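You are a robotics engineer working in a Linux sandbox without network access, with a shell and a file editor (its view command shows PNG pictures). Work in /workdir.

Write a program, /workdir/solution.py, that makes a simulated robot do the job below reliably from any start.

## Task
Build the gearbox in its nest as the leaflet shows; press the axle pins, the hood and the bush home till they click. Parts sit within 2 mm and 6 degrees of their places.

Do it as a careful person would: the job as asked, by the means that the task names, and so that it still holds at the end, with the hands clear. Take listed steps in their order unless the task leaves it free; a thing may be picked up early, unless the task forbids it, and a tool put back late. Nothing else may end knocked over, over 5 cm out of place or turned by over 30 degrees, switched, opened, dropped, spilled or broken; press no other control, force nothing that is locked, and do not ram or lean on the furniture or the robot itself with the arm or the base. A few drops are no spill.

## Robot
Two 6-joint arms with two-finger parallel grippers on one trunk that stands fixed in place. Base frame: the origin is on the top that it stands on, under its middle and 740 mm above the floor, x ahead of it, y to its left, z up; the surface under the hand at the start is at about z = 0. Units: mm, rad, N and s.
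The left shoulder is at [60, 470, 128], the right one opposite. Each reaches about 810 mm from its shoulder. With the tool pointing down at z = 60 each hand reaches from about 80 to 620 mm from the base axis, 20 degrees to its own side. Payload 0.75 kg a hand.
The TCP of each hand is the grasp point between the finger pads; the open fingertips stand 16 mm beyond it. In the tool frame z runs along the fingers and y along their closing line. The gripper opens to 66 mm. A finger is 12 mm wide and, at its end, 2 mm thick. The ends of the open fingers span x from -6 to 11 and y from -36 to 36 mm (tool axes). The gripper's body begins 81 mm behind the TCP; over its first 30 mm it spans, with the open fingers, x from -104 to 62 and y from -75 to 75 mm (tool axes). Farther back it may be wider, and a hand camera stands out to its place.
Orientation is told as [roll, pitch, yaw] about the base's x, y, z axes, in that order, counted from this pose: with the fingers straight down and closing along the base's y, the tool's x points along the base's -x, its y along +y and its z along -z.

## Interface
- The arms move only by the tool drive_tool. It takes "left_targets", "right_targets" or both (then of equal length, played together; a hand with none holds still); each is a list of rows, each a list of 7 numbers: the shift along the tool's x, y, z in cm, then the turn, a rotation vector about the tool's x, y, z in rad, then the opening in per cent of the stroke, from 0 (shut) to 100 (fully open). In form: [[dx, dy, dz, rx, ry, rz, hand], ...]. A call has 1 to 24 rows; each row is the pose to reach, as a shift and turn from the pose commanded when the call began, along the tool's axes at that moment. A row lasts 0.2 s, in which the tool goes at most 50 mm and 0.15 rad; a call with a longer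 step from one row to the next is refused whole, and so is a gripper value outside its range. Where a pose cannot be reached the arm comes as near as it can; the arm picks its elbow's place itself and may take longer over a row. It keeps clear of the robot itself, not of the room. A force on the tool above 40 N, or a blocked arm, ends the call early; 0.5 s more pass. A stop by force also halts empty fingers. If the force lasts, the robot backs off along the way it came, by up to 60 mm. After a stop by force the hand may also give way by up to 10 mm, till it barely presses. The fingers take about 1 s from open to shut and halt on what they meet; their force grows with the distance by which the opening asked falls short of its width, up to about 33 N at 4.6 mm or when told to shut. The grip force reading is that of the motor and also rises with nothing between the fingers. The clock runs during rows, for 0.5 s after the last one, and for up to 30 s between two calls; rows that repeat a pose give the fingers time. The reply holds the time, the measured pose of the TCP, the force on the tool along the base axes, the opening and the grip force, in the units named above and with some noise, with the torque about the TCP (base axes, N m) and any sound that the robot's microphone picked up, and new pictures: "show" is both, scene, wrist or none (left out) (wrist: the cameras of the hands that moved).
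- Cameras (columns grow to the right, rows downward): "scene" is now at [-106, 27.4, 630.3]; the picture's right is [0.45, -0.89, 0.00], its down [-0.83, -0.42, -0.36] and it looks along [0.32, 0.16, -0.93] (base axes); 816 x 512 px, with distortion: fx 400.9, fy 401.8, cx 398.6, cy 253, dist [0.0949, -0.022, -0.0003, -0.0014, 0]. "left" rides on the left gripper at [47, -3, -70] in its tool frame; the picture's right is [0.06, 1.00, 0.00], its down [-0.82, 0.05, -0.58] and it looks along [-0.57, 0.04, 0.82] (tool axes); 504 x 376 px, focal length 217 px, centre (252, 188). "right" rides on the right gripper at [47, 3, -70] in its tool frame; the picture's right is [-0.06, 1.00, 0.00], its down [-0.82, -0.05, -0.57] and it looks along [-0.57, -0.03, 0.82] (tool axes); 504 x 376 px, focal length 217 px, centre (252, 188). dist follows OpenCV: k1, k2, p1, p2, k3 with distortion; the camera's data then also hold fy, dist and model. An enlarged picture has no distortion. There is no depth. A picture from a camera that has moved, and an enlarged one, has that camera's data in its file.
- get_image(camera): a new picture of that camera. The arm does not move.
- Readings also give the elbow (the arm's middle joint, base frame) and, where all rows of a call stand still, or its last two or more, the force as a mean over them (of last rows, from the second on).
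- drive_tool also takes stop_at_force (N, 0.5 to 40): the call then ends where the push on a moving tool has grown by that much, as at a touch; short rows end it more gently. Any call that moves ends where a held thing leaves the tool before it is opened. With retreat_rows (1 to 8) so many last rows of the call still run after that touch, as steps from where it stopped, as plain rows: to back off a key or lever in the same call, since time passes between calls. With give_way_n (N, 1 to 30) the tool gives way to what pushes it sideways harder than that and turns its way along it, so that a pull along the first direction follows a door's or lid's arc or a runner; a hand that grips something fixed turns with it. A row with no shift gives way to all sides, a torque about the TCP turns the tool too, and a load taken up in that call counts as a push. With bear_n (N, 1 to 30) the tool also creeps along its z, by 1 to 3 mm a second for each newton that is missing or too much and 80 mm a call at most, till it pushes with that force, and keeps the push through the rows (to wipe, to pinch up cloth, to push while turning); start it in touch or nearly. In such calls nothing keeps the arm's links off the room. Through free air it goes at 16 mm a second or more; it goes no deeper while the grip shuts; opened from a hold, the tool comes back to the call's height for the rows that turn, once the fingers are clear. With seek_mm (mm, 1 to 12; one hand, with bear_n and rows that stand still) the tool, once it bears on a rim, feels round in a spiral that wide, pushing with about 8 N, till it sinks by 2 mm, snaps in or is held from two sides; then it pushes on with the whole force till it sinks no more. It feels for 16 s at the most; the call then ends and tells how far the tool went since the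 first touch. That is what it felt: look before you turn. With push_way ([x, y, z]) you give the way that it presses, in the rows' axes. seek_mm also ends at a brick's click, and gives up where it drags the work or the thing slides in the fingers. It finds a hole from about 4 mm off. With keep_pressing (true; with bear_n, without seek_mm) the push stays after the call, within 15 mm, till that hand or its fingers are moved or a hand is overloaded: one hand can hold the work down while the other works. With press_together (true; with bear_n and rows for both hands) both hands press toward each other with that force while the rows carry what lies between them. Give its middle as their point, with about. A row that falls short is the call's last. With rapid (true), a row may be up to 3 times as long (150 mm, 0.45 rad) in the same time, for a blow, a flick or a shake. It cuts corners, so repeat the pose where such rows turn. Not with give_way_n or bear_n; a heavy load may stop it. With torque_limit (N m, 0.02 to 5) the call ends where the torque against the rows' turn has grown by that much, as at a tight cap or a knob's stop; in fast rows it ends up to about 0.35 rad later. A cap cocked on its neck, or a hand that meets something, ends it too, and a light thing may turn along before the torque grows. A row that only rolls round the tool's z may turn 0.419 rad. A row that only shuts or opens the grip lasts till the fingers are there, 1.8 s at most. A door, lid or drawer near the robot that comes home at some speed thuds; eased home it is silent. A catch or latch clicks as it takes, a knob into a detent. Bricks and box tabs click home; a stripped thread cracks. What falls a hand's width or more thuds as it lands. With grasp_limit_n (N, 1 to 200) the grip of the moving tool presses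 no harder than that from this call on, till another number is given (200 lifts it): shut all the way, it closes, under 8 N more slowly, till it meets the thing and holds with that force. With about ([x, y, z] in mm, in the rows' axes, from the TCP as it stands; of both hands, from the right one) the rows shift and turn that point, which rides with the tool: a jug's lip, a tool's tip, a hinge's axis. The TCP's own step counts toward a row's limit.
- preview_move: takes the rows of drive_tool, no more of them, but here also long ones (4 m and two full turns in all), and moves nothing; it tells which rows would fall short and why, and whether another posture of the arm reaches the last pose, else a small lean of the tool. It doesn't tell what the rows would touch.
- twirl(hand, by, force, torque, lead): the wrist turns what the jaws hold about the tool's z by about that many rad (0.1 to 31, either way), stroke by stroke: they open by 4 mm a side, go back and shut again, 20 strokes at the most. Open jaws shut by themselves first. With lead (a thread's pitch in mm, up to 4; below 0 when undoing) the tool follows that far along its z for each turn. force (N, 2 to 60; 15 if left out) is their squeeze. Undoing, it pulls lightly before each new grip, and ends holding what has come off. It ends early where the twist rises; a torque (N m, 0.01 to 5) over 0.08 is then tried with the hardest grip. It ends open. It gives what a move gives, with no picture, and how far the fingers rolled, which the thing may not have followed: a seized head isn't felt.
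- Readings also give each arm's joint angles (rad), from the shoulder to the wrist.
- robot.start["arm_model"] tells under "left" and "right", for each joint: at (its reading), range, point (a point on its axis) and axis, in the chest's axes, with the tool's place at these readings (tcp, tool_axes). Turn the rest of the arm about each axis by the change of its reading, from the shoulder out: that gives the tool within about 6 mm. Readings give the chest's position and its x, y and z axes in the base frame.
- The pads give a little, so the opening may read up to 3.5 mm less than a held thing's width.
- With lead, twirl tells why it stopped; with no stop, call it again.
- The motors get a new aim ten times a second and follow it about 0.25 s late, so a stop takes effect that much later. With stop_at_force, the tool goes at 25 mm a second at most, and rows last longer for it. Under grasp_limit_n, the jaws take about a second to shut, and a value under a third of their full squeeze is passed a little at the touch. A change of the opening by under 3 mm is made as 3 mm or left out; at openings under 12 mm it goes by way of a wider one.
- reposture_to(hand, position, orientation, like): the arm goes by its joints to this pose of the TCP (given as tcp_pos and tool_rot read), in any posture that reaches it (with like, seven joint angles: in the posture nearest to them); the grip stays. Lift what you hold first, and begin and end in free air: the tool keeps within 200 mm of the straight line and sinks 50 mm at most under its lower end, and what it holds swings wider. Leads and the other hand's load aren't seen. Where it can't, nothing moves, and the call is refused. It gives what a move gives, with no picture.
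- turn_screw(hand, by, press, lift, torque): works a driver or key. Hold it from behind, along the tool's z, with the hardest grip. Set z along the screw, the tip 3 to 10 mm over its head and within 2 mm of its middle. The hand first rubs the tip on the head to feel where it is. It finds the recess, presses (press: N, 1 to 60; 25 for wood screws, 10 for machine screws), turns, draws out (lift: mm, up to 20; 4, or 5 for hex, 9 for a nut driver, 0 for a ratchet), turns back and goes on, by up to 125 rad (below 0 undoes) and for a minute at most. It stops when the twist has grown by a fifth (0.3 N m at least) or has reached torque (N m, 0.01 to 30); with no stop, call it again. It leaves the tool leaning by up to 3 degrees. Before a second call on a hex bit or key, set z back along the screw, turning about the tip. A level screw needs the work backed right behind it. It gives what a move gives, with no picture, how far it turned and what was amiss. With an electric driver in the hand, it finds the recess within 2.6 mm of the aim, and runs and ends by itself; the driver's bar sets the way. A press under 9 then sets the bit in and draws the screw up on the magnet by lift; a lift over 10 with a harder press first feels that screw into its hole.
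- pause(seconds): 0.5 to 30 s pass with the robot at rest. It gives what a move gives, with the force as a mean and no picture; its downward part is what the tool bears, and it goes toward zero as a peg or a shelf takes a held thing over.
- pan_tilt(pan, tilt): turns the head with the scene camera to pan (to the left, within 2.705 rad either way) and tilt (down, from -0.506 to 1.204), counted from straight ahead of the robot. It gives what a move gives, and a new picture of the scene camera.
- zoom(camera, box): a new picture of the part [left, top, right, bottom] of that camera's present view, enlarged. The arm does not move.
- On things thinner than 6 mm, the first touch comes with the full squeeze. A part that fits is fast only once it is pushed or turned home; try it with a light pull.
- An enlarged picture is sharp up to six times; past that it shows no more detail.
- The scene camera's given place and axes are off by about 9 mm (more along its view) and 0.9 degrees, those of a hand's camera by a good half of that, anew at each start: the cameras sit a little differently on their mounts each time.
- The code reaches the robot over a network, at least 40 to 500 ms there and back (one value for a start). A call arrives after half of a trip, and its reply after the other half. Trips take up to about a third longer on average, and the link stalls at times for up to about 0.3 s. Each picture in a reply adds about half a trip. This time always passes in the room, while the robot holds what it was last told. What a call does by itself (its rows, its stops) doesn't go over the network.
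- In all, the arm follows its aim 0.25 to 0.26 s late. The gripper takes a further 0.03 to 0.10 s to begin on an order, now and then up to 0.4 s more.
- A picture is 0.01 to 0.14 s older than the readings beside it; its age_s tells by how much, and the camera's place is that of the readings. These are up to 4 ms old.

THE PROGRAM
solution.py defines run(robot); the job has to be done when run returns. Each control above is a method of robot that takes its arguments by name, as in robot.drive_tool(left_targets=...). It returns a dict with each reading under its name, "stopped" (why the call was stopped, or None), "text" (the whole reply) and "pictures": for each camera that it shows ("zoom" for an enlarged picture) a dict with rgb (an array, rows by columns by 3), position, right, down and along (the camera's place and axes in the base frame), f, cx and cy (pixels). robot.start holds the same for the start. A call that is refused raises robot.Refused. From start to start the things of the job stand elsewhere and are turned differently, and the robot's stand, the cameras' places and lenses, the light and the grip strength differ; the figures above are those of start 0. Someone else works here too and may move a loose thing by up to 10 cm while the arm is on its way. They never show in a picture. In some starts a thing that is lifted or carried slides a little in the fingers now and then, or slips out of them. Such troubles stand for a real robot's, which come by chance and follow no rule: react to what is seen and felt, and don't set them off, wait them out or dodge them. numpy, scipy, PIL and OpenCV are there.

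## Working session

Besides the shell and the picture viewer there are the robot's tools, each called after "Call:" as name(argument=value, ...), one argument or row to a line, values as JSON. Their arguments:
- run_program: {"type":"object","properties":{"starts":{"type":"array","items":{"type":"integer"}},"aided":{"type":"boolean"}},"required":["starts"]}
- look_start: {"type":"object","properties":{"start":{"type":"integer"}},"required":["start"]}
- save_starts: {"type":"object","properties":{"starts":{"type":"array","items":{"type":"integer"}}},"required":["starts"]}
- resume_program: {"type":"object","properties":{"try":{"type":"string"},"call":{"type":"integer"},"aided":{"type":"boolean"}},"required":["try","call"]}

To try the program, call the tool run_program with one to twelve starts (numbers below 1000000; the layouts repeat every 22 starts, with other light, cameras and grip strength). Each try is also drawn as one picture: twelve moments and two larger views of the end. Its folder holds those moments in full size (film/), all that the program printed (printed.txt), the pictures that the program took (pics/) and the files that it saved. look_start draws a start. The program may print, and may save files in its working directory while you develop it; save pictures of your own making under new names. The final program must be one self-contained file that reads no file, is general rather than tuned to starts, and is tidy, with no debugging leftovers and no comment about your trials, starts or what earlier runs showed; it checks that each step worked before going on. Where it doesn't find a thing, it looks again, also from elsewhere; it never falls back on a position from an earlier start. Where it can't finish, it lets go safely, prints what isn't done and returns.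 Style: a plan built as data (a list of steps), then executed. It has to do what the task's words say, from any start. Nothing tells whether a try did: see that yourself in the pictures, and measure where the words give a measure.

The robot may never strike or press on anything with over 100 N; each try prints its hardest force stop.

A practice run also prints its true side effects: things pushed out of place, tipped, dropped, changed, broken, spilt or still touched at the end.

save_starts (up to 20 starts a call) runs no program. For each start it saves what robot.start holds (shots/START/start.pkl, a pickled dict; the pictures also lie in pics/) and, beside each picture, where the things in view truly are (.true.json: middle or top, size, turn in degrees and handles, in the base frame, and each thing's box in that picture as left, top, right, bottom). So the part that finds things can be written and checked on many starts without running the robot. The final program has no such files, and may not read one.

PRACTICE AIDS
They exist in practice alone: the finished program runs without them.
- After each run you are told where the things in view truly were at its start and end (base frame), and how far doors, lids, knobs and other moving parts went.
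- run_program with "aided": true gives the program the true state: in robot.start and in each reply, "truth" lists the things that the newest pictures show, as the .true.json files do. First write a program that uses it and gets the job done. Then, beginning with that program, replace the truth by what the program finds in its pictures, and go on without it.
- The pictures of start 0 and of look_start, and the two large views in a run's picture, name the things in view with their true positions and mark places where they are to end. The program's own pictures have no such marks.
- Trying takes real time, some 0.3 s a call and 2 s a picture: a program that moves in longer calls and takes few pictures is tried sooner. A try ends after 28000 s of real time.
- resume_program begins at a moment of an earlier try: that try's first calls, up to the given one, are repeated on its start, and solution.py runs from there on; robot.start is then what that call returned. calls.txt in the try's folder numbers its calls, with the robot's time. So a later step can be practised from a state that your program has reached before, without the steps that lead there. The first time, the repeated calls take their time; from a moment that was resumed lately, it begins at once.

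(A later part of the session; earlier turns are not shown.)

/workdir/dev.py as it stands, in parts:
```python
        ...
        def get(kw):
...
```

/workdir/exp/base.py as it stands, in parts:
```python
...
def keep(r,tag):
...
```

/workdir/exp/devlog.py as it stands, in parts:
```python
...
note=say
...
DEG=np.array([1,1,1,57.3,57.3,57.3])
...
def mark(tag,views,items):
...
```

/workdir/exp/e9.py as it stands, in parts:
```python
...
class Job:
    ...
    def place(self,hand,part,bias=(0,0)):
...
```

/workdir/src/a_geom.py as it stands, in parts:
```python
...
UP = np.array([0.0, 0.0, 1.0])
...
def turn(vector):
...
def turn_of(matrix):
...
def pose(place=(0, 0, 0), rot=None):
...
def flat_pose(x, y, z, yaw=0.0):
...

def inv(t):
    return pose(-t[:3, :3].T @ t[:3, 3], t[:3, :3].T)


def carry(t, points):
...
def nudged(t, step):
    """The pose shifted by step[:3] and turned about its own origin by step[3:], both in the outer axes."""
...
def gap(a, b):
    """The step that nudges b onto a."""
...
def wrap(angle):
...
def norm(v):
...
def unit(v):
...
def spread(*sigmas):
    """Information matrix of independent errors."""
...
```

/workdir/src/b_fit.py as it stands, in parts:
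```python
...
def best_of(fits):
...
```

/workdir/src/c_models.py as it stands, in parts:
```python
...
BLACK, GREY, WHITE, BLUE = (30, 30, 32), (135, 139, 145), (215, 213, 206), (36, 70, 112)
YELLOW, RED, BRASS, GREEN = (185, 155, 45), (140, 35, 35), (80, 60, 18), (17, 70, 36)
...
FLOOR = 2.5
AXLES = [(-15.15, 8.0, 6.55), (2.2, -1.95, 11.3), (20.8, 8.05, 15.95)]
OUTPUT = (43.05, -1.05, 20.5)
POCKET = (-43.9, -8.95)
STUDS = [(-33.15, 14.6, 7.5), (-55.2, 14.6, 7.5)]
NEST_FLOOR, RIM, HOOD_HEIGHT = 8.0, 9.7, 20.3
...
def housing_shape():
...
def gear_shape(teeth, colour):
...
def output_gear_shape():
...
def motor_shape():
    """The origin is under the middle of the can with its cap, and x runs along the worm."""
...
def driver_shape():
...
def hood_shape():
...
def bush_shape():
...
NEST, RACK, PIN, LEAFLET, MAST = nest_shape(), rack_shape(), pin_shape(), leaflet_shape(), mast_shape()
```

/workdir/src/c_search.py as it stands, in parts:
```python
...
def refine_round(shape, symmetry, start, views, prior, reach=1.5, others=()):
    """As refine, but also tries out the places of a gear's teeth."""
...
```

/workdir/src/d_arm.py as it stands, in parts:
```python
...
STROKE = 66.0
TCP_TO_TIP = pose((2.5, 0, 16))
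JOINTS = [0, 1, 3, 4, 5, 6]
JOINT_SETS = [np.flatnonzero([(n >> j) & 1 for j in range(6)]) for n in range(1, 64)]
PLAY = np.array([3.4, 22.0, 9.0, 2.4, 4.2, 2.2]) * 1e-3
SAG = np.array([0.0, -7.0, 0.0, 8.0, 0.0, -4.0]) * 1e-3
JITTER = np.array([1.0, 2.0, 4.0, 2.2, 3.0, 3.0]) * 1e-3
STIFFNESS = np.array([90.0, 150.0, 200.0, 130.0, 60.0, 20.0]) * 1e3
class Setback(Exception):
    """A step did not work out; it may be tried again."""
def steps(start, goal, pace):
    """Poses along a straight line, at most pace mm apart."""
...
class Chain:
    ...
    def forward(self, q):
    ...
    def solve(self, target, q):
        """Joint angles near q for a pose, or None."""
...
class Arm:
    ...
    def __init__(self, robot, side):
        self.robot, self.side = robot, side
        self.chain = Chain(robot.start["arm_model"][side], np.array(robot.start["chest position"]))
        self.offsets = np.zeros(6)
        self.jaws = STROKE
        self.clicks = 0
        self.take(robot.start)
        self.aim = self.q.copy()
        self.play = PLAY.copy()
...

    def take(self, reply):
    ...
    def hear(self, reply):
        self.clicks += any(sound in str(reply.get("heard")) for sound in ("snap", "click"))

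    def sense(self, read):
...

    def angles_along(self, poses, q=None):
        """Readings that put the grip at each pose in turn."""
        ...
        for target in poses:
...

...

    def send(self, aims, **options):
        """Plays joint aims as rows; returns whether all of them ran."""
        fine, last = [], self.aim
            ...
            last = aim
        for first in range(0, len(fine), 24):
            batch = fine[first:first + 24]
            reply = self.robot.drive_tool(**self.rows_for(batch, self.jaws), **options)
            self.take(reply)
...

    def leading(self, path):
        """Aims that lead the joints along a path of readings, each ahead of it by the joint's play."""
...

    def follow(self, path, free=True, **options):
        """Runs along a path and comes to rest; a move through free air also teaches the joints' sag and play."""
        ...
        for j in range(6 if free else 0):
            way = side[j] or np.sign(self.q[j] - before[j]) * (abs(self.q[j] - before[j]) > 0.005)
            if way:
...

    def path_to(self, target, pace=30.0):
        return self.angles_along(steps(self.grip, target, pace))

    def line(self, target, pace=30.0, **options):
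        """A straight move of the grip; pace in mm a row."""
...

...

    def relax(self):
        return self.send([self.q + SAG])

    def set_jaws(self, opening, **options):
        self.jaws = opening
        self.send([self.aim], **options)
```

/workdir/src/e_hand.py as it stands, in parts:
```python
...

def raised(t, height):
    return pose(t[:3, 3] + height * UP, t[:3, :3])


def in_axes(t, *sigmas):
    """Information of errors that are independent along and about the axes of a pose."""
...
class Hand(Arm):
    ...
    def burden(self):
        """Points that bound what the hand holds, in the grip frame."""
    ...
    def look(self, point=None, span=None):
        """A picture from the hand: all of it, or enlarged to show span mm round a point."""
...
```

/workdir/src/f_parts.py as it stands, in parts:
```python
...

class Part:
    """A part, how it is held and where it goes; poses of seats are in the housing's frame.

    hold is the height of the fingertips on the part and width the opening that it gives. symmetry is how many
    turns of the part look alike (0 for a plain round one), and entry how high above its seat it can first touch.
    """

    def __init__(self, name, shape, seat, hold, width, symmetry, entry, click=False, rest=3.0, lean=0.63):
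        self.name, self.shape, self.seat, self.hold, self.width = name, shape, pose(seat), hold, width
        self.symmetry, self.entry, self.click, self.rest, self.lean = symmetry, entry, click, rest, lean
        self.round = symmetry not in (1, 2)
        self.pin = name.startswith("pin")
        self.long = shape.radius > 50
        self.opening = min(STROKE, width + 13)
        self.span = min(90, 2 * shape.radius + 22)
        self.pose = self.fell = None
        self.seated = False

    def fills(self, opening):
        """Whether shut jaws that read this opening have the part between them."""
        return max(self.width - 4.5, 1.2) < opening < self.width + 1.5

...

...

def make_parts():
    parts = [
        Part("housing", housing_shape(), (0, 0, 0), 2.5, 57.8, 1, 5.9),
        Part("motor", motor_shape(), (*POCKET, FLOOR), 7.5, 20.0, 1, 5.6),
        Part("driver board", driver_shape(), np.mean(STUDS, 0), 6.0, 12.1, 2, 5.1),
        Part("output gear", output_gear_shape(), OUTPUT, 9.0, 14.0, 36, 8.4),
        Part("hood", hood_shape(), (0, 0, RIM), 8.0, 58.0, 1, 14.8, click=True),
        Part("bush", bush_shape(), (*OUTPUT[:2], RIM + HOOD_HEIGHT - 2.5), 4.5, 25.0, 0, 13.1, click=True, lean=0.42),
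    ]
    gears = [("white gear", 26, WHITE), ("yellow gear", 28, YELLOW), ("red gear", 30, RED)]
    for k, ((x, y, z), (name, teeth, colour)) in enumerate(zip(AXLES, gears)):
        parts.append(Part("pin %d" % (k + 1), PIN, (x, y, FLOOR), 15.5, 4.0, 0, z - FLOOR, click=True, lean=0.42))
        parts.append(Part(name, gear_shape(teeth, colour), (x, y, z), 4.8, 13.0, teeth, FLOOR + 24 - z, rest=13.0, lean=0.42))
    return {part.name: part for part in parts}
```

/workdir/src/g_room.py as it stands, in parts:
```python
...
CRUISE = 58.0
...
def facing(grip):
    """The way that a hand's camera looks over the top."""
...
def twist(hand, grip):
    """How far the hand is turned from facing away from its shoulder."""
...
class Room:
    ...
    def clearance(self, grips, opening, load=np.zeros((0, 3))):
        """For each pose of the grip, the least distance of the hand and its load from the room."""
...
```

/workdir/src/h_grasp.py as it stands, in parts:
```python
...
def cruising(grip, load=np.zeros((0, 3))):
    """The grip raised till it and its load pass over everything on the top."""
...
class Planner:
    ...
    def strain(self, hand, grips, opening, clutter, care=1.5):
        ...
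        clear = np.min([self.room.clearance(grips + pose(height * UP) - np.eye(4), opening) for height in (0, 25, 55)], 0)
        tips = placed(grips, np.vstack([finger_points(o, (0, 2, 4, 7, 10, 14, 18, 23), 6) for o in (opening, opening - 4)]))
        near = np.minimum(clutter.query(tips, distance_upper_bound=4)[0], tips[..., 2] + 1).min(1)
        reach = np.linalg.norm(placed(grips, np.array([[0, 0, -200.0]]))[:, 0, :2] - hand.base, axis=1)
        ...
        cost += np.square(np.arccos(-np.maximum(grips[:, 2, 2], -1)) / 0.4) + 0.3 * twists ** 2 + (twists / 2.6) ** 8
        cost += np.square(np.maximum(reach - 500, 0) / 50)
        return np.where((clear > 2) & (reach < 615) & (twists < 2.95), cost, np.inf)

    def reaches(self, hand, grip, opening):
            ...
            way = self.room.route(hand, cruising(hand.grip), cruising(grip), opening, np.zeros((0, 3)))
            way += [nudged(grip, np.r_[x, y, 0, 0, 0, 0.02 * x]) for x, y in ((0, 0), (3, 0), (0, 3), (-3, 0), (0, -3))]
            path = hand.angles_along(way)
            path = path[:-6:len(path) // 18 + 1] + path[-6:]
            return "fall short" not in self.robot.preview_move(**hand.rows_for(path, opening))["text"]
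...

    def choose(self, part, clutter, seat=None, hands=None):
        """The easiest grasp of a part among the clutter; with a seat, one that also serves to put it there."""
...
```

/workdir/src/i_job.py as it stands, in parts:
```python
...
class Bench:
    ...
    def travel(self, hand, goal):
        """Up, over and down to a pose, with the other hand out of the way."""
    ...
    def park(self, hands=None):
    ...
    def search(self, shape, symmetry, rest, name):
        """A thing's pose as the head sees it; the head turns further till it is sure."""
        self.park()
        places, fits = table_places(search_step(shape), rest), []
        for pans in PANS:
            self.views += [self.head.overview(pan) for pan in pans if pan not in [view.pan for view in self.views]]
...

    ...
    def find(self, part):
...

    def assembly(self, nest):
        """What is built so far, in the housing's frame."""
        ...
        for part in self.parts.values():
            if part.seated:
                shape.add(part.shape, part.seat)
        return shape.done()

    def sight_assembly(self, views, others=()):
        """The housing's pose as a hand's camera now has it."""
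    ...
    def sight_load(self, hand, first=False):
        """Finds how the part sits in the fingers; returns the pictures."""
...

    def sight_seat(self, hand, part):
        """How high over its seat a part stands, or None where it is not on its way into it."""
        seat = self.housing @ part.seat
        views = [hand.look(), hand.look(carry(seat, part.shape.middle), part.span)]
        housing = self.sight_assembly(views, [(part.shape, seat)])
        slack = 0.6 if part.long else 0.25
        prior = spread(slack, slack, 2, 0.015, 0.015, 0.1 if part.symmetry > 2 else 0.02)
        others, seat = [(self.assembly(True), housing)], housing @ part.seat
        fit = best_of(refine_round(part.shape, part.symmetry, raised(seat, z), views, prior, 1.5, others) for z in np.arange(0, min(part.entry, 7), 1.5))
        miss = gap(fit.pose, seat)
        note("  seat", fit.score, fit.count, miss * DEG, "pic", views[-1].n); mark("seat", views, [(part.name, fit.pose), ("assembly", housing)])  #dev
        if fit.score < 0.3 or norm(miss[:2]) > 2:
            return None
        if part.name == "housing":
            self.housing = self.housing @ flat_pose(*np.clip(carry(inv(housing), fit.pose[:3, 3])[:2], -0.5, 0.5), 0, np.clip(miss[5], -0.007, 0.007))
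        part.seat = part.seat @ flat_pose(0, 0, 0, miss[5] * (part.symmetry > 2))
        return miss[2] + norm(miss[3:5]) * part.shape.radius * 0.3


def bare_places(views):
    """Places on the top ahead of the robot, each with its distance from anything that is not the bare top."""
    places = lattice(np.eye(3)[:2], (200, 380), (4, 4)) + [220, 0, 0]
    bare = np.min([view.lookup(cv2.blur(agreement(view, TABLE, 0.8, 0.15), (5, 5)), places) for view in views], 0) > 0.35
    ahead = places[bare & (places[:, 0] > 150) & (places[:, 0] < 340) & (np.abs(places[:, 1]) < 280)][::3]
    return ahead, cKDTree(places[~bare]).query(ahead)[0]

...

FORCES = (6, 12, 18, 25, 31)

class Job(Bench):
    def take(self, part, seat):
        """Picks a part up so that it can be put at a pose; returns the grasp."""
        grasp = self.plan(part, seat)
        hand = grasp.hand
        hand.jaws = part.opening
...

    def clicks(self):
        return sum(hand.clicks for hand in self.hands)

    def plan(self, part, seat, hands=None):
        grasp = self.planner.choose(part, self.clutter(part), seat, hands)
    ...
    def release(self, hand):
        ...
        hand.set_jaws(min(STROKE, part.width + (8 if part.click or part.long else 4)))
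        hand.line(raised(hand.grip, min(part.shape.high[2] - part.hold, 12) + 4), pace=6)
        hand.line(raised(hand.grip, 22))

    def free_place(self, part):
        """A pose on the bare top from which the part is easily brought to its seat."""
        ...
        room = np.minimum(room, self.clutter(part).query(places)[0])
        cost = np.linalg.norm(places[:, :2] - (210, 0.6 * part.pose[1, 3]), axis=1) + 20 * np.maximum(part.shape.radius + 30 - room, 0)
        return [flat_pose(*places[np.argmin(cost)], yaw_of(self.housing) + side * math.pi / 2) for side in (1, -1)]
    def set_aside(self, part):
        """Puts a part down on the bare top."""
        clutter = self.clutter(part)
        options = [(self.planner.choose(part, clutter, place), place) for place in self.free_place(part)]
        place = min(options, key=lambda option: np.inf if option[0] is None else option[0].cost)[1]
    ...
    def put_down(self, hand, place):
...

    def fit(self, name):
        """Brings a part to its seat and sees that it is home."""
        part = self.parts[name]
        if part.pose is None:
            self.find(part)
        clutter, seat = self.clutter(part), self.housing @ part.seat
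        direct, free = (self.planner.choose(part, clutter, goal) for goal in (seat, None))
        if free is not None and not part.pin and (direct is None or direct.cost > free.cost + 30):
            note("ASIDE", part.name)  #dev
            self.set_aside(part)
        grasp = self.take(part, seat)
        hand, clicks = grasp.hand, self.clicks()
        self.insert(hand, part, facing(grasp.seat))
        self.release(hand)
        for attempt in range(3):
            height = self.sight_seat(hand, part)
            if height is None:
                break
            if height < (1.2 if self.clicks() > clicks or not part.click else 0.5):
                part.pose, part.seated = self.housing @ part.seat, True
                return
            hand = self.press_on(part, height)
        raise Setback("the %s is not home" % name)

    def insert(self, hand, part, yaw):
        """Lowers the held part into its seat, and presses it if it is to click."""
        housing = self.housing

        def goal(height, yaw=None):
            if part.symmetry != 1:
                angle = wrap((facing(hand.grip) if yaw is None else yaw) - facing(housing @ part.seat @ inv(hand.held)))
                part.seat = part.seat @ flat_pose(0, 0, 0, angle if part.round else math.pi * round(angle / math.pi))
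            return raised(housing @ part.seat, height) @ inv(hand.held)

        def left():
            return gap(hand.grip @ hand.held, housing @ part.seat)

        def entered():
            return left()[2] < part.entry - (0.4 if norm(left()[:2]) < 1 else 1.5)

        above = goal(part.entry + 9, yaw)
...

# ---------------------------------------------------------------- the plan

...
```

```bash
cd /workdir && python3 - <<'E'
def sub(path, pairs):
    s=open(path).read()
    for a,b in pairs:
        assert s.count(a)==1,(path,s.count(a),a)
        s=s.replace(a,b)
    open(path,'w').write(s)
def between(path,a,b,new):
    s=open(path).read(); i=s.index(a); j=s.index(b,i) if b else len(s)
    open(path,'w').write(s[:i]+new+s[j:])
open('exp/ed.py','w').write('''def sub(path, *pairs):
    path='/workdir/src/'+path; s=open(path).read()
    for a,b in zip(pairs[::2],pairs[1::2]):
        assert s.count(a)==1,(path,s.count(a),a)
        s=s.replace(a,b)
    open(path,'w').write(s)
def between(path,a,b,new):
    path='/workdir/src/'+path; s=open(path).read(); i=s.index(a); j=s.index(b,i) if b else len(s)
    open(path,'w').write(s[:i]+new+s[j:])
''')
E
cat > /tmp/p.py <<'E'
from ed import *
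sub('d_arm.py',
'''JOINT_SETS = [''','''BASE, SHOULDER, WRIST = 0, 1, 4
JOINT_SETS = [''',
'''        self.clicks = 0
''','''        self.clicks = self.pops = 0
''',
'''        self.clicks += any(sound in str(reply.get("heard")) for sound in ("snap", "click"))
''','''        heard = str(reply.get("heard"))
        self.clicks += "snap" in heard or "click" in heard
        self.pops += "pop" in heard
''')
between('d_arm.py','    def angles_along','    def send','''    def angles_along(self, poses, margin=0.0):
        """Readings that put the grip at each pose in turn, each joint by a margin inside its range."""
        q, out = self.q + self.offsets, []
        low, high = np.minimum(self.chain.range[:, 0] + margin, self.q - 0.01), np.maximum(self.chain.range[:, 1] - margin, self.q + 0.01)
        for target in poses:
            q = self.chain.solve(target, q)
            if q is None or np.any(q - self.offsets < low) or np.any(q - self.offsets > high):
                raise Setback("the %s hand cannot reach there" % self.side)
            out.append(q - self.offsets)
        return out

    def rows_for(self, aims, opening):
        back, rows, last = inv(self.chain.forward(self.aim)[0] @ inv(TCP_TO_TIP)), [], np.zeros(3)
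        for aim in aims:
            tool = back @ self.chain.forward(aim)[0] @ inv(TCP_TO_TIP)
            short = turn_of(tool[:3, :3])
            last = min(short, short - 2 * math.pi * unit(short), key=lambda way: norm(way - last))
            rows.append([float(v) for v in np.r_[tool[:3, 3] / 10, last, 100 * min(opening / STROKE, 1)]])
        return {self.side + "_targets": rows}

''')
sub('d_arm.py','''        for first in range(0, len(fine), 24):
            batch = fine[first:first + 24]
''','''        for first in range(0, len(fine), 20):
            batch = fine[first:first + 20]
''')
between('d_arm.py','    def follow','            way = side[j]','''    def follow(self, path, keep=()):
        """Runs along a path and comes to rest, learning the joints' sag and play; joints in keep hold their aims."""
        aims, side = self.leading(path)
        before, kept = self.q, np.isin(np.arange(6), keep)
        if not self.send([np.where(kept, self.aim, aim) for aim in aims + aims[-1:] + [path[-1] + SAG]]):
            return False
        for j in np.flatnonzero(~kept):
''')
between('d_arm.py','    def line(','    def relax','''    def line(self, target, pace=30.0):
        """A straight move of the grip; pace in mm a row."""
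        return self.follow(self.path_to(target, pace))

    def rise(self, height, pace=12.0):
        try:
            self.line(raised(self.grip, height), pace)
        except Setback:
            self.sink(-height)

    def levers(self, point=np.zeros(3)):
        """How a point that rides with the grip moves with each joint."""
        end, jac = self.chain.forward(self.q + self.offsets)
        jac[:3] += np.cross(jac[3:].T, end[:3, :3] @ point).T
        return jac

    def miss(self, target, point, above=0.0):
        """The step onto the shoulder's arc through a pose, so high above that pose; with its change by joint."""
        jac, shear = self.levers(point), np.eye(6)
        shear[[0, 1, 3, 4], 2] = -jac[[0, 1, 3, 4], SHOULDER] / jac[2, SHOULDER]
        return shear @ gap(target @ pose(point), self.grip @ pose(point)) + above * np.eye(6)[2], shear @ jac

    def trim(self, miss, jac, within, keep):
        """One correction by as few joints as will do."""
        scale = 1 / np.array(within)[[0, 0, 1, 2, 2, 3]]
        miss, jac = miss * scale, jac * scale[:, None]
        jolt = np.square(jac * JITTER).sum(0)
        best, least = None, np.inf
        for joints in JOINT_SETS:
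            step = np.linalg.lstsq(jac[:, joints], miss, rcond=None)[0]
            cost = np.square(miss - jac[:, joints] @ step).sum() + 0.5 * jolt[joints].sum()
            if cost < least and not np.isin(joints, keep).any():
                best, least = (joints, step), cost
        q = self.q.copy()
        q[best[0]] += 0.85 * best[1]
        return self.follow([q], keep)

    def settle(self, target, within, point=np.zeros(3), above=0.0, tries=6, keep=()):
        """Trims till a point that rides with the grip is within (across, upward, tilt, yaw) of its place."""
        for left in range(tries, -1, -1):
            miss, jac = self.miss(target, point, above)
            note("      settle", miss * DEG, *keep[:1])  #dev
            if all(np.array([norm(miss[:2]), abs(miss[2]), norm(miss[3:5]), abs(miss[5])]) < within):
                return True
            if not left or not self.trim(miss, jac, within, keep):
                return False

    def steer(self, target, within, point=np.zeros(3)):
        """Trims sideways only, by the base and the wrist's pitch."""
        return self.settle(target, (within, 50, 1, 1), point, tries=4, keep=(1, 2, 3, 5))

    def sink(self, depth):
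        """Goes down, or up, by the shoulder alone, which strays least; what is in the way is only touched lightly."""
        step = -depth / self.levers()[2, SHOULDER] * np.eye(6)[SHOULDER]
        rows = int(abs(depth) / 2.5) + 1
        aims = self.leading([self.q + step * k / rows for k in range(1, rows + 1)])[0]
        return self.send(aims + aims[-1:])

    def creep(self, depth, plumb=False):
        """Moves the shoulder's aim on downward; with plumb, the wrist's pitch makes up for the arc."""
        jac, aim = self.levers(), self.aim.copy()
        step = -depth / jac[2, SHOULDER]
        aim[SHOULDER] = max(aim[SHOULDER], (self.q + SAG + 0.8 * self.play)[SHOULDER]) + step
        if plumb:
            bend = -0.8 * step * (jac[:2, SHOULDER] @ jac[:2, WRIST]) / (jac[:2, WRIST] @ jac[:2, WRIST])
            aim[[BASE, WRIST]] = (self.q + SAG)[[BASE, WRIST]] + [0, bend + 0.6 * self.play[WRIST] * np.sign(bend)]
        return self.send([(self.aim + aim) / 2, aim, aim])

    def creep_to(self, level, slack, plumb=False):
        """Creeps down till the grip is at a level, or has fallen short by slack mm against something."""
        short = 0.0
        while self.grip[2, 3] > level + 0.5 and short < slack:
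            before = self.grip[2, 3]
            step = min(3.5, before - level)
            if not self.creep(step, plumb):
                return
            short = max(0.0, short + step - (before - self.grip[2, 3]))
            note("      creep", step, before - self.grip[2, 3], self.grip[:2, 3])  #dev

    def wiggle(self, radius):
        """Circles sideways about the present aim, by the base and the wrist's pitch."""
        joints, aims = [BASE, WRIST], []
        swing = radius / np.linalg.norm(self.levers()[:2, joints], axis=0) + PLAY[joints]
        for a in np.arange(12) * math.pi / 6:
            aims.append(self.aim.copy())
            aims[-1][joints] += swing * [math.sin(a), math.sin(3 * a)]
        return self.send(aims + [self.aim])

    def press(self, force):
        """Adds the joint deflections that push down with a force, and leaves the push on."""
        bend = -force * self.levers()[2] / STIFFNESS
        last = self.q + SAG + bend + self.play * np.sign(bend) * (np.abs(bend) > self.play / 2)
        return self.send([self.aim + (last - self.aim) * min(k / 4, 1) for k in range(1, 7)])

''')
sub('d_arm.py','''    def send(self, aims, **options):''','''    def send(self, aims):''',
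'''self.rows_for(batch, self.jaws), **options)''','''self.rows_for(batch, self.jaws))''',
'''    def set_jaws(self, opening, **options):
        self.jaws = opening
        self.send([self.aim], **options)''','''    def set_jaws(self, opening):
        self.jaws = opening
        self.send([self.aim])''',
'''    def path_to(self, target, pace=30.0):
        return self.angles_along(steps(self.grip, target, pace))

''','',
'''self.follow(self.path_to(target, pace))''','''self.follow(self.angles_along(steps(self.grip, target, pace)))''')
sub('e_hand.py','''    def send(self, aims, **options):
        done = super().send(aims, **options)''','''    def send(self, aims):
        done = super().send(aims)''',
'''def raised(t, height):
    return pose(t[:3, 3] + height * UP, t[:3, :3])


''','')
sub('a_geom.py','''def inv(t):''','''def raised(t, height):
    return pose(t[:3, 3] + height * UP, t[:3, :3])


def inv(t):''')

between('f_parts.py','class Part:','    def fills','''class Part:
    """A part, how it is held and where it goes; poses of seats are in the housing's frame.

    hold is the height of the fingertips on the part and width the opening that it gives. symmetry is how many
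    turns of the part look alike (0 for a plain round one). Heights over the seat: at gates the part passes
    something loosely, at entry it meets its fit, and below catch it is surely in it. on names what it rests on.
    """

    def __init__(self, name, shape, seat, hold, width, symmetry, entry, catch, gates=(), click=False, on=None, rest=3.0, lean=0.63):
        self.name, self.shape, self.seat, self.hold, self.width = name, shape, pose(seat), hold, width
        self.symmetry, self.entry, self.catch, self.gates = symmetry, entry, catch, gates
        self.click, self.on, self.rest, self.lean = click, on, rest, lean
        self.round = symmetry not in (1, 2)
        self.pin = name.startswith("pin")
        self.long = shape.radius > 50
        self.opening = min(STROKE, width + 13)
        self.span = min(90, 2 * shape.radius + 22)
        self.pose = self.fell = None
        self.placed = self.clicked = self.seated = False

''')
between('f_parts.py','def make_parts',None,'''def make_parts():
    parts = [
        Part("housing", housing_shape(), (0, 0, 0), 2.5, 57.8, 1, 5.9, 2.6),
        Part("motor", motor_shape(), (*POCKET, FLOOR), 7.5, 20.0, 1, 5.6, 2.5),
        Part("driver board", driver_shape(), np.mean(STUDS, 0), 6.0, 12.1, 2, 5.1, 2.5),
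        Part("output gear", output_gear_shape(), OUTPUT, 9.0, 14.0, 36, 8.4, 5.5),
        Part("hood", hood_shape(), (0, 0, RIM), 8.0, 58.0, 1, 2.0, 3.2, (14.8,), click=True),
        Part("bush", bush_shape(), (*OUTPUT[:2], RIM + HOOD_HEIGHT - 2.5), 4.5, 25.0, 0, 13.1, 3.5, click=True, on="hood", lean=0.42),
    ]
    gears = [("white gear", 26, WHITE), ("yellow gear", 28, YELLOW), ("red gear", 30, RED)]
    for k, ((x, y, z), (name, teeth, colour)) in enumerate(zip(AXLES, gears)):
        pin, depth, free = "pin %d" % (k + 1), z - FLOOR, FLOOR + 24 - z
        parts.append(Part(pin, PIN, (x, y, FLOOR), 15.5, 4.0, 0, depth, min(depth - 1.5, 7.3), click=True, lean=0.42))
        parts.append(Part(name, gear_shape(teeth, colour), (x, y, z), 4.8, 13.0, teeth, free, free - 3.5, on=pin, rest=13.0, lean=0.42))
    return {part.name: part for part in parts}
''')
sub('h_grasp.py','(0, 2, 4, 7, 10, 14, 18, 23)','(2.5, 4.5, 7, 10, 14, 18, 23)','tips[..., 2] + 1)','tips[..., 2] - 1)',
'np.square(np.maximum(reach - 500, 0) / 50)','np.square(np.maximum(reach - 500, 0) / 25)','(reach < 615)','(reach < 600)',
'''            way += [nudged''','''            way += [raised(cruising(grip), 20)] + [nudged''','hand.angles_along(way)','hand.angles_along(way, 0.06)',
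'path = path[:-6:len(path) // 18 + 1] + path[-6:]','path = path[:-7:len(path) // 17 + 1] + path[-7:]')

between('i_job.py','    def sight_seat','def bare_places','''    def sight_seat(self, hand, part):
        """How high over its seat a part stands, or None where it is not on its way into it."""
        seat = self.housing @ part.seat
        offset = (hand.grip @ hand.mount)[:3, 3] - seat[:3, 3]
        back = max(0.0, 0.5 * offset[2] - norm(offset[:2]))
        grip = nudged(hand.grip, np.r_[back * unit(hand.grip[:2, 0]), 0, 0, 0, 0])
        if part.pin and self.room.clearance([grip], hand.opening)[0] > 8:
            hand.line(grip)
        views = [hand.look(), hand.look(carry(seat, part.shape.middle), part.span)]
        housing = self.sight_assembly(views, [(part.shape, seat)])
        slack = 0.6 if part.long else 0.25
        prior = spread(slack, slack, 2, 0.015, 0.015, 0.1 if part.symmetry > 2 else 0.02)
        others, seat = [(self.assembly(True, part), housing)], housing @ part.seat
        fit = best_of(refine_round(part.shape, part.symmetry, raised(seat, z), views, prior, 1.5, others) for z in np.arange(0, min(part.entry + 2, 8), 1.5))
        miss = gap(fit.pose, seat)
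        note("  seat", fit.score, fit.count, miss * DEG, "pic", views[-1].n); mark("seat", views, [(part.name, fit.pose), ("assembly", housing)])  #dev
        if fit.score < (0.5 if part.pin else 0.35) or norm(miss[:2]) > 2:
            return None
        if part.name == "housing":
            self.housing = self.housing @ flat_pose(*np.clip(carry(inv(housing), fit.pose[:3, 3])[:2], -0.5, 0.5), 0, np.clip(miss[5], -0.007, 0.007))
        part.seat = part.seat @ flat_pose(0, 0, 0, miss[5] * (part.symmetry > 2))
        return miss[2] + norm(miss[3:5]) * part.shape.radius * 0.5


''')
sub('i_job.py','''    def assembly(self, nest):''','''    def assembly(self, nest, but=None):''','''            if part.seated:
                shape.add''','''            if part.seated and part is not but:
                shape.add''',
'FORCES = (6, 12, 18, 25, 31)','''FORCES = (6, 11, 16, 21)
PECKS = [(0, 0), (-0.9, 0), (0.9, 0), (0, 0.9), (0, -0.9), (-1.7, 0), (1.7, 0), (0, 0)]''',
'''        grasp = self.plan(part, seat)
        hand = grasp.hand''','''        self.park()
        grasp = self.plan(part, seat)
        hand = grasp.hand''',
'''        hand.line(raised(hand.grip, min(part.shape.high[2] - part.hold, 12) + 4), pace=6)
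        hand.line(raised(hand.grip, 22))''','''        hand.rise(min(part.shape.high[2] - part.hold, 12) + 4, pace=5)
        hand.rise(22)''',
'(210, 0.6 * part.pose[1, 3])','(220, 0.15 * part.pose[1, 3])',
'''        clutter = self.clutter(part)
        options''','''        self.park()
        clutter = self.clutter(part)
        options''',
'''    def clicks(self):
        return sum(hand.clicks for hand in self.hands)

''','')
between('i_job.py','    def fit(self','# ---------------------------------------------------------------- the plan','''    def fit(self, name):
        """Brings a part to its seat and sees that it is home, and that what it rests on still is."""
        part, hand = self.parts[name], None
        if not part.placed:
            hand = self.bring(part)
        self.confirm(part, hand)
        if part.on is not None:
            self.confirm(self.parts[part.on])

    def bring(self, part):
        """Takes a part from where it lies to its seat; returns the hand that did."""
        self.park()
        if part.pose is None:
            self.find(part)
        clutter, seat = self.clutter(part), self.housing @ part.seat
        direct, free = (self.planner.choose(part, clutter, goal) for goal in (seat, None))
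        if free is not None and not part.pin and (direct is None or direct.cost > free.cost + 15):
            note("ASIDE", part.name, direct and direct.cost, free.cost)  #dev
            self.set_aside(part)
        grasp = self.take(part, seat)
        hand, pops = grasp.hand, grasp.hand.pops
        try:
            self.insert(hand, part, facing(grasp.seat))
            if part.click:
                self.push(hand, part, self.housing @ part.seat @ inv(hand.held))
            self.release(hand)
        finally:
            if hand.pops > pops:
                loosened = self.parts[part.on or part.name]
                loosened.clicked = loosened.seated = False
        part.placed = True
        return hand

    def confirm(self, part, hand=None):
        """Looks at a part in its seat, and presses it down where it has not clicked or stands proud."""
        for attempt in range(3):
            if part.seated or part.clicked:
                break
            hand = hand or self.hover(part, 0.0, 30).hand
            height = self.sight_seat(hand, part)
            if height is None:
                part.placed, part.pose, part.fell = False, None, (self.housing @ part.seat)[:3, 3]
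                raise Setback("the %s is not in its seat" % part.name)
            if height < (2.0 if not part.click else 0.7 if attempt == 2 else -np.inf):
                break
            if attempt == 2:
                part.placed, part.pose = part.pin, raised(self.housing @ part.seat, height)
                raise Setback("the %s does not go home" % part.name)
            hand = self.press_on(part, max(height, 0.0))
        part.pose, part.seated = self.housing @ part.seat, True

    def insert(self, hand, part, yaw):
        """Lowers the held part into its seat as far as it goes without force."""
        housing = self.housing

        def goal(height, yaw=None):
            if part.symmetry != 1:
                angle = wrap((facing(hand.grip) if yaw is None else yaw) - facing(housing @ part.seat @ inv(hand.held)))
                part.seat = part.seat @ flat_pose(0, 0, 0, angle if part.round else math.pi * round(angle / math.pi))
            return raised(housing @ part.seat, height) @ inv(hand.held)

        def left():
            return gap(hand.grip @ hand.held, housing @ part.seat)

        def level(height):
            return hand.grip[2, 3] - left()[2] + height

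        above = goal(max(part.entry, *part.gates, 0) + 9, yaw)
        above[:2, 3] += unit(above[:2, 3]) * max(0, 9 - self.room.clearance([above], hand.opening, hand.burden())[0])
        self.travel(hand, above)
        self.sight_load(hand, True)
        within = (1.2, 1.8, 0.022, 0.03 if part.round else 0.012)
        for gate in part.gates:
            hand.settle(goal(gate + 3.5), within, hand.held[:3, 3])
            hand.line(goal(part.entry + 4.5), pace=4)
        for number, peck in enumerate(PECKS):
            hand.settle(goal(part.entry), within, hand.held[:3, 3], 4.5)
            if number % 2 == 0 or part.pin:
                views = self.sight_load(hand)
                housing = self.sight_assembly(views, [(part.shape, hand.grip @ hand.held)])
                hand.settle(goal(part.entry), np.multiply(within, (1.3, 1.2, 1.2, 1)), hand.held[:3, 3], 4.5)
            hand.creep_to(level(part.entry + 1.7), 6)
            aside = turn((0, 0, facing(hand.grip)))[:, :2] @ peck
            hand.steer(nudged(goal(part.entry), np.r_[aside, 0, 0, 0]), 0.4, hand.held[:3, 3])
            note("  hover", left() * DEG, "entry", part.entry, peck)  #dev
            hand.creep_to(level(part.entry - 3), 2.5)
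            note("  sunk", left() * DEG, hand.force)  #dev
            if left()[2] < max(part.entry - 1, part.catch):
                hand.creep_to(level(-3), 3, plumb=True)
                note("  down", left() * DEG, hand.force)  #dev
                for radius in (0.8, 1.5):
                    if left()[2] > (part.catch if part.click else 1.2):
                        hand.wiggle(radius)
                        hand.creep_to(level(-3), 1, plumb=True)
                        note("  wiggled", left() * DEG, hand.force)  #dev
                if left()[2] < part.catch:
                    return
            hand.relax()
            hand.sink(left()[2] - part.entry - 4.5)
        raise Setback("the %s does not enter its seat" % part.name)

    def push(self, hand, part, home):
        """Presses harder and harder till the part clicks; home is where the grip will then be."""
        clicks, start = hand.clicks, hand.grip
        for force in FORCES if part.click else FORCES[:1]:
            if part.clicked or gap(hand.grip, home)[2] < -3 or norm(gap(hand.grip, start)[:2]) > 3.5:
                break
            hand.press(force)
            part.clicked = hand.clicks > clicks
            note("  press", force, gap(hand.grip, home) * DEG, hand.force)  #dev

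    def hover(self, part, height, above):
        """Brings fingertips over the top of a part that stands so high over its seat; returns their grasp."""
        top = part.top()
        top.pose = raised(self.housing @ part.seat, height)
        self.park()
        grasp = self.planner.choose(top, self.clutter(part))
        if grasp is None:
            raise Setback("no hand can press on the %s" % part.name)
        grasp.hand.jaws = top.opening
        self.travel(grasp.hand, raised(top.pose @ grasp.pick, above))
        return grasp

    def press_on(self, part, height):
        """Pushes a part home with the fingertips on its top; returns the hand that did."""
        grasp = self.hover(part, height, 12)
        hand, where = grasp.hand, raised(self.housing @ part.seat, height)
        views = [hand.look(), hand.look(carry(where, part.shape.middle), part.span)]
        home = self.sight_assembly(views, [(part.shape, where)]) @ part.seat @ grasp.pick
        hand.settle(raised(home, height), (1.2, 1.8, 0.04, 0.1), above=6)
        hand.creep_to(home[2, 3] + height + 3, 6)
        hand.steer(raised(home, height), 0.4)
        hand.creep_to(home[2, 3] - 3, 3)
        self.push(hand, part, home)
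        hand.relax()
        hand.rise(30)
        return hand

    def recover(self):
        """Leaves the hands empty and above the work."""
        for hand in self.hands:
            if hand.load is not None:
                part = hand.load
                part.pose = hand.grip @ hand.held
                self.put_down(hand, min(self.free_place(part), key=lambda place: abs(twist(hand, place @ inv(hand.held)))))
            if hand.grip[2, 3] < CRUISE - 8:
                hand.rise(CRUISE - hand.grip[2, 3])


''')
sub('i_job.py','''        hand, pops = grasp.hand, grasp.hand.pops
        try:
            self.insert(hand, part, facing(grasp.seat))
            if part.click:
''','''        hand, clicks, pops = grasp.hand, grasp.hand.clicks, grasp.hand.pops
        try:
            self.insert(hand, part, facing(grasp.seat))
            part.clicked = part.click and hand.clicks > clicks
            if part.click:
''')
E
./r /tmp/p.py && ./build exp/devlog.py && ./r exp/plan0.py 0 2 3 6 && ./r exp/show.py 024_start67 o144 o145 o166 o211
```

```text
0 2 housin r c7.2 p-12 s-42 r0 tw88/3 | motor r c5.6 p0 s0 r0 tw-158/4 | white  l c6.1 p-24 s0 r0 tw2/-61 | hood l c7.6 p0 s-42 r0 tw-34/-2
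2 2 housin r c6.6 p0 s7 r0 tw-82/2 | motor r c11.2 p12 s0 r0 tw-14/3 | driver r c6.9 p-24 s0 r0 tw46/91 | bush l c6.3 p-24 s0 r0 tw-24/-3
3 2 
6 2 housin r c7.8 p0 s7 r0 tw-127/2 | motor NONE ALT r c16.7 p36 s0 r10 tw-58 | driver r c7.3 p-24 s0 r0 tw84/91
```

View /workdir/v/a.png

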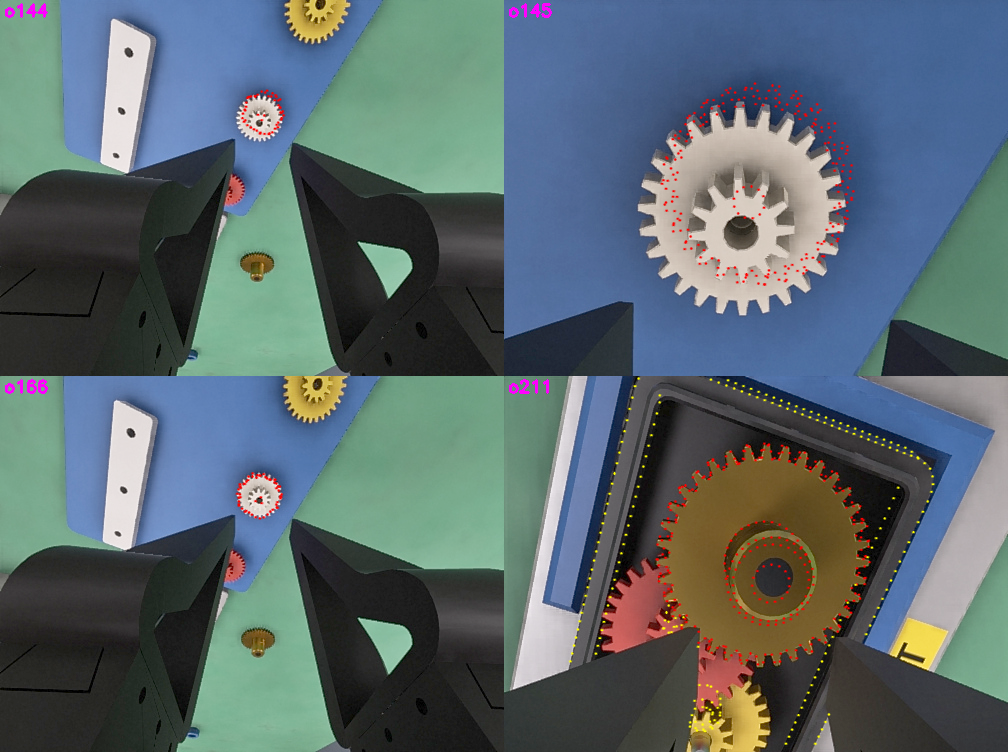

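```bash
cd /workdir && ls && wc -l src/*.py solution.py && cat build && cat exp/devlog.py
```

```text
__pycache__
build
dev.py
exp
mont.py
pics
r
runs
shots
solution.py
src
start0
v
   280 src/a_geom.py
   170 src/b_fit.py
   138 src/c_models.py
   150 src/c_search.py
   267 src/d_arm.py
    84 src/e_hand.py
    65 src/e_head.py
    73 src/f_parts.py
   103 src/g_room.py
    73 src/h_grasp.py
   512 src/i_job.py
  1958 solution.py
  3873 total
#!/bin/bash
cd /workdir; cat src/*.py "$@" > solution.py; python3 -m py_compile solution.py


import pickle, time, json, traceback
LOG=[];PICS=[];FITS=[]
def strip(r):
    return {k:v for k,v in r.items() if k not in('pictures','truth','arm_model')}
_out=open('out.txt','w')
def say(*a):
    print(*[np.round(x,2) if isinstance(x,(np.ndarray,float)) else x for x in a],file=_out,flush=True)
note=say
np.set_printoptions(suppress=True,linewidth=200)
DEG=np.array([1,1,1,57.3,57.3,57.3])
_view_init=View.__init__
def _vi(s,picture):
    _view_init(s,picture); s.n=len(PICS)
    PICS.append(dict(file=f'p{s.n:03d}.jpg',meta={a:b for a,b in picture.items() if a!='rgb'},log=len(LOG)))
View.__init__=_vi
def note_view(v):
    cv2.imwrite(PICS[v.n]['file'],v.rgb[:,:,::-1],[cv2.IMWRITE_JPEG_QUALITY,97,cv2.IMWRITE_JPEG_SAMPLING_FACTOR,cv2.IMWRITE_JPEG_SAMPLING_FACTOR_444])
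    PICS[v.n].update(frame=v.frame,gain=v.gain,grip=getattr(v,'grip',None),q=getattr(v,'q',None),pan=getattr(v,'pan',None))
_look=Hand.look
def _lk(s,*a):
    v=_look(s,*a); note_view(v); PICS[v.n].update(opening=s.opening,side=s.side); return v
Hand.look=_lk
class Spy:
    def __init__(s,robot): s.robot=robot; s.start=robot.start; s.Refused=robot.Refused; s.n=0
    def __getattr__(s,name):
        f=getattr(s.robot,name)
        def call(**k):
            r=f(**k); s.n+=1; LOG.append(dict(call=name,args=k,r=strip(r)))
            if r.get('stopped') or r.get('heard') or 'out of reach' in r['text']: say('   !',s.n,name,str(r.get('stopped'))[:110],r.get('heard'),[l[:150] for l in r['text'].split('\n') if 'out of reach' in l])
            return r
        return call
def mark(tag,views,items):
    FITS.append(dict(tag=tag,views=[(v.n,v.frame.copy()) for v in views],items=[(n,T.copy()) for n,T in items]))
def save():
    pickle.dump(LOG,open('log.pkl','wb')); pickle.dump(PICS,open('pics.pkl','wb')); pickle.dump(FITS,open('fits.pkl','wb'))
_run=run
def run(robot):
    spy=Spy(robot)
    try: _run(spy)
    except BaseException: say(traceback.format_exc()); raise
    finally: say('== end call',spy.n,'cpu',time.process_time()); save()
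```

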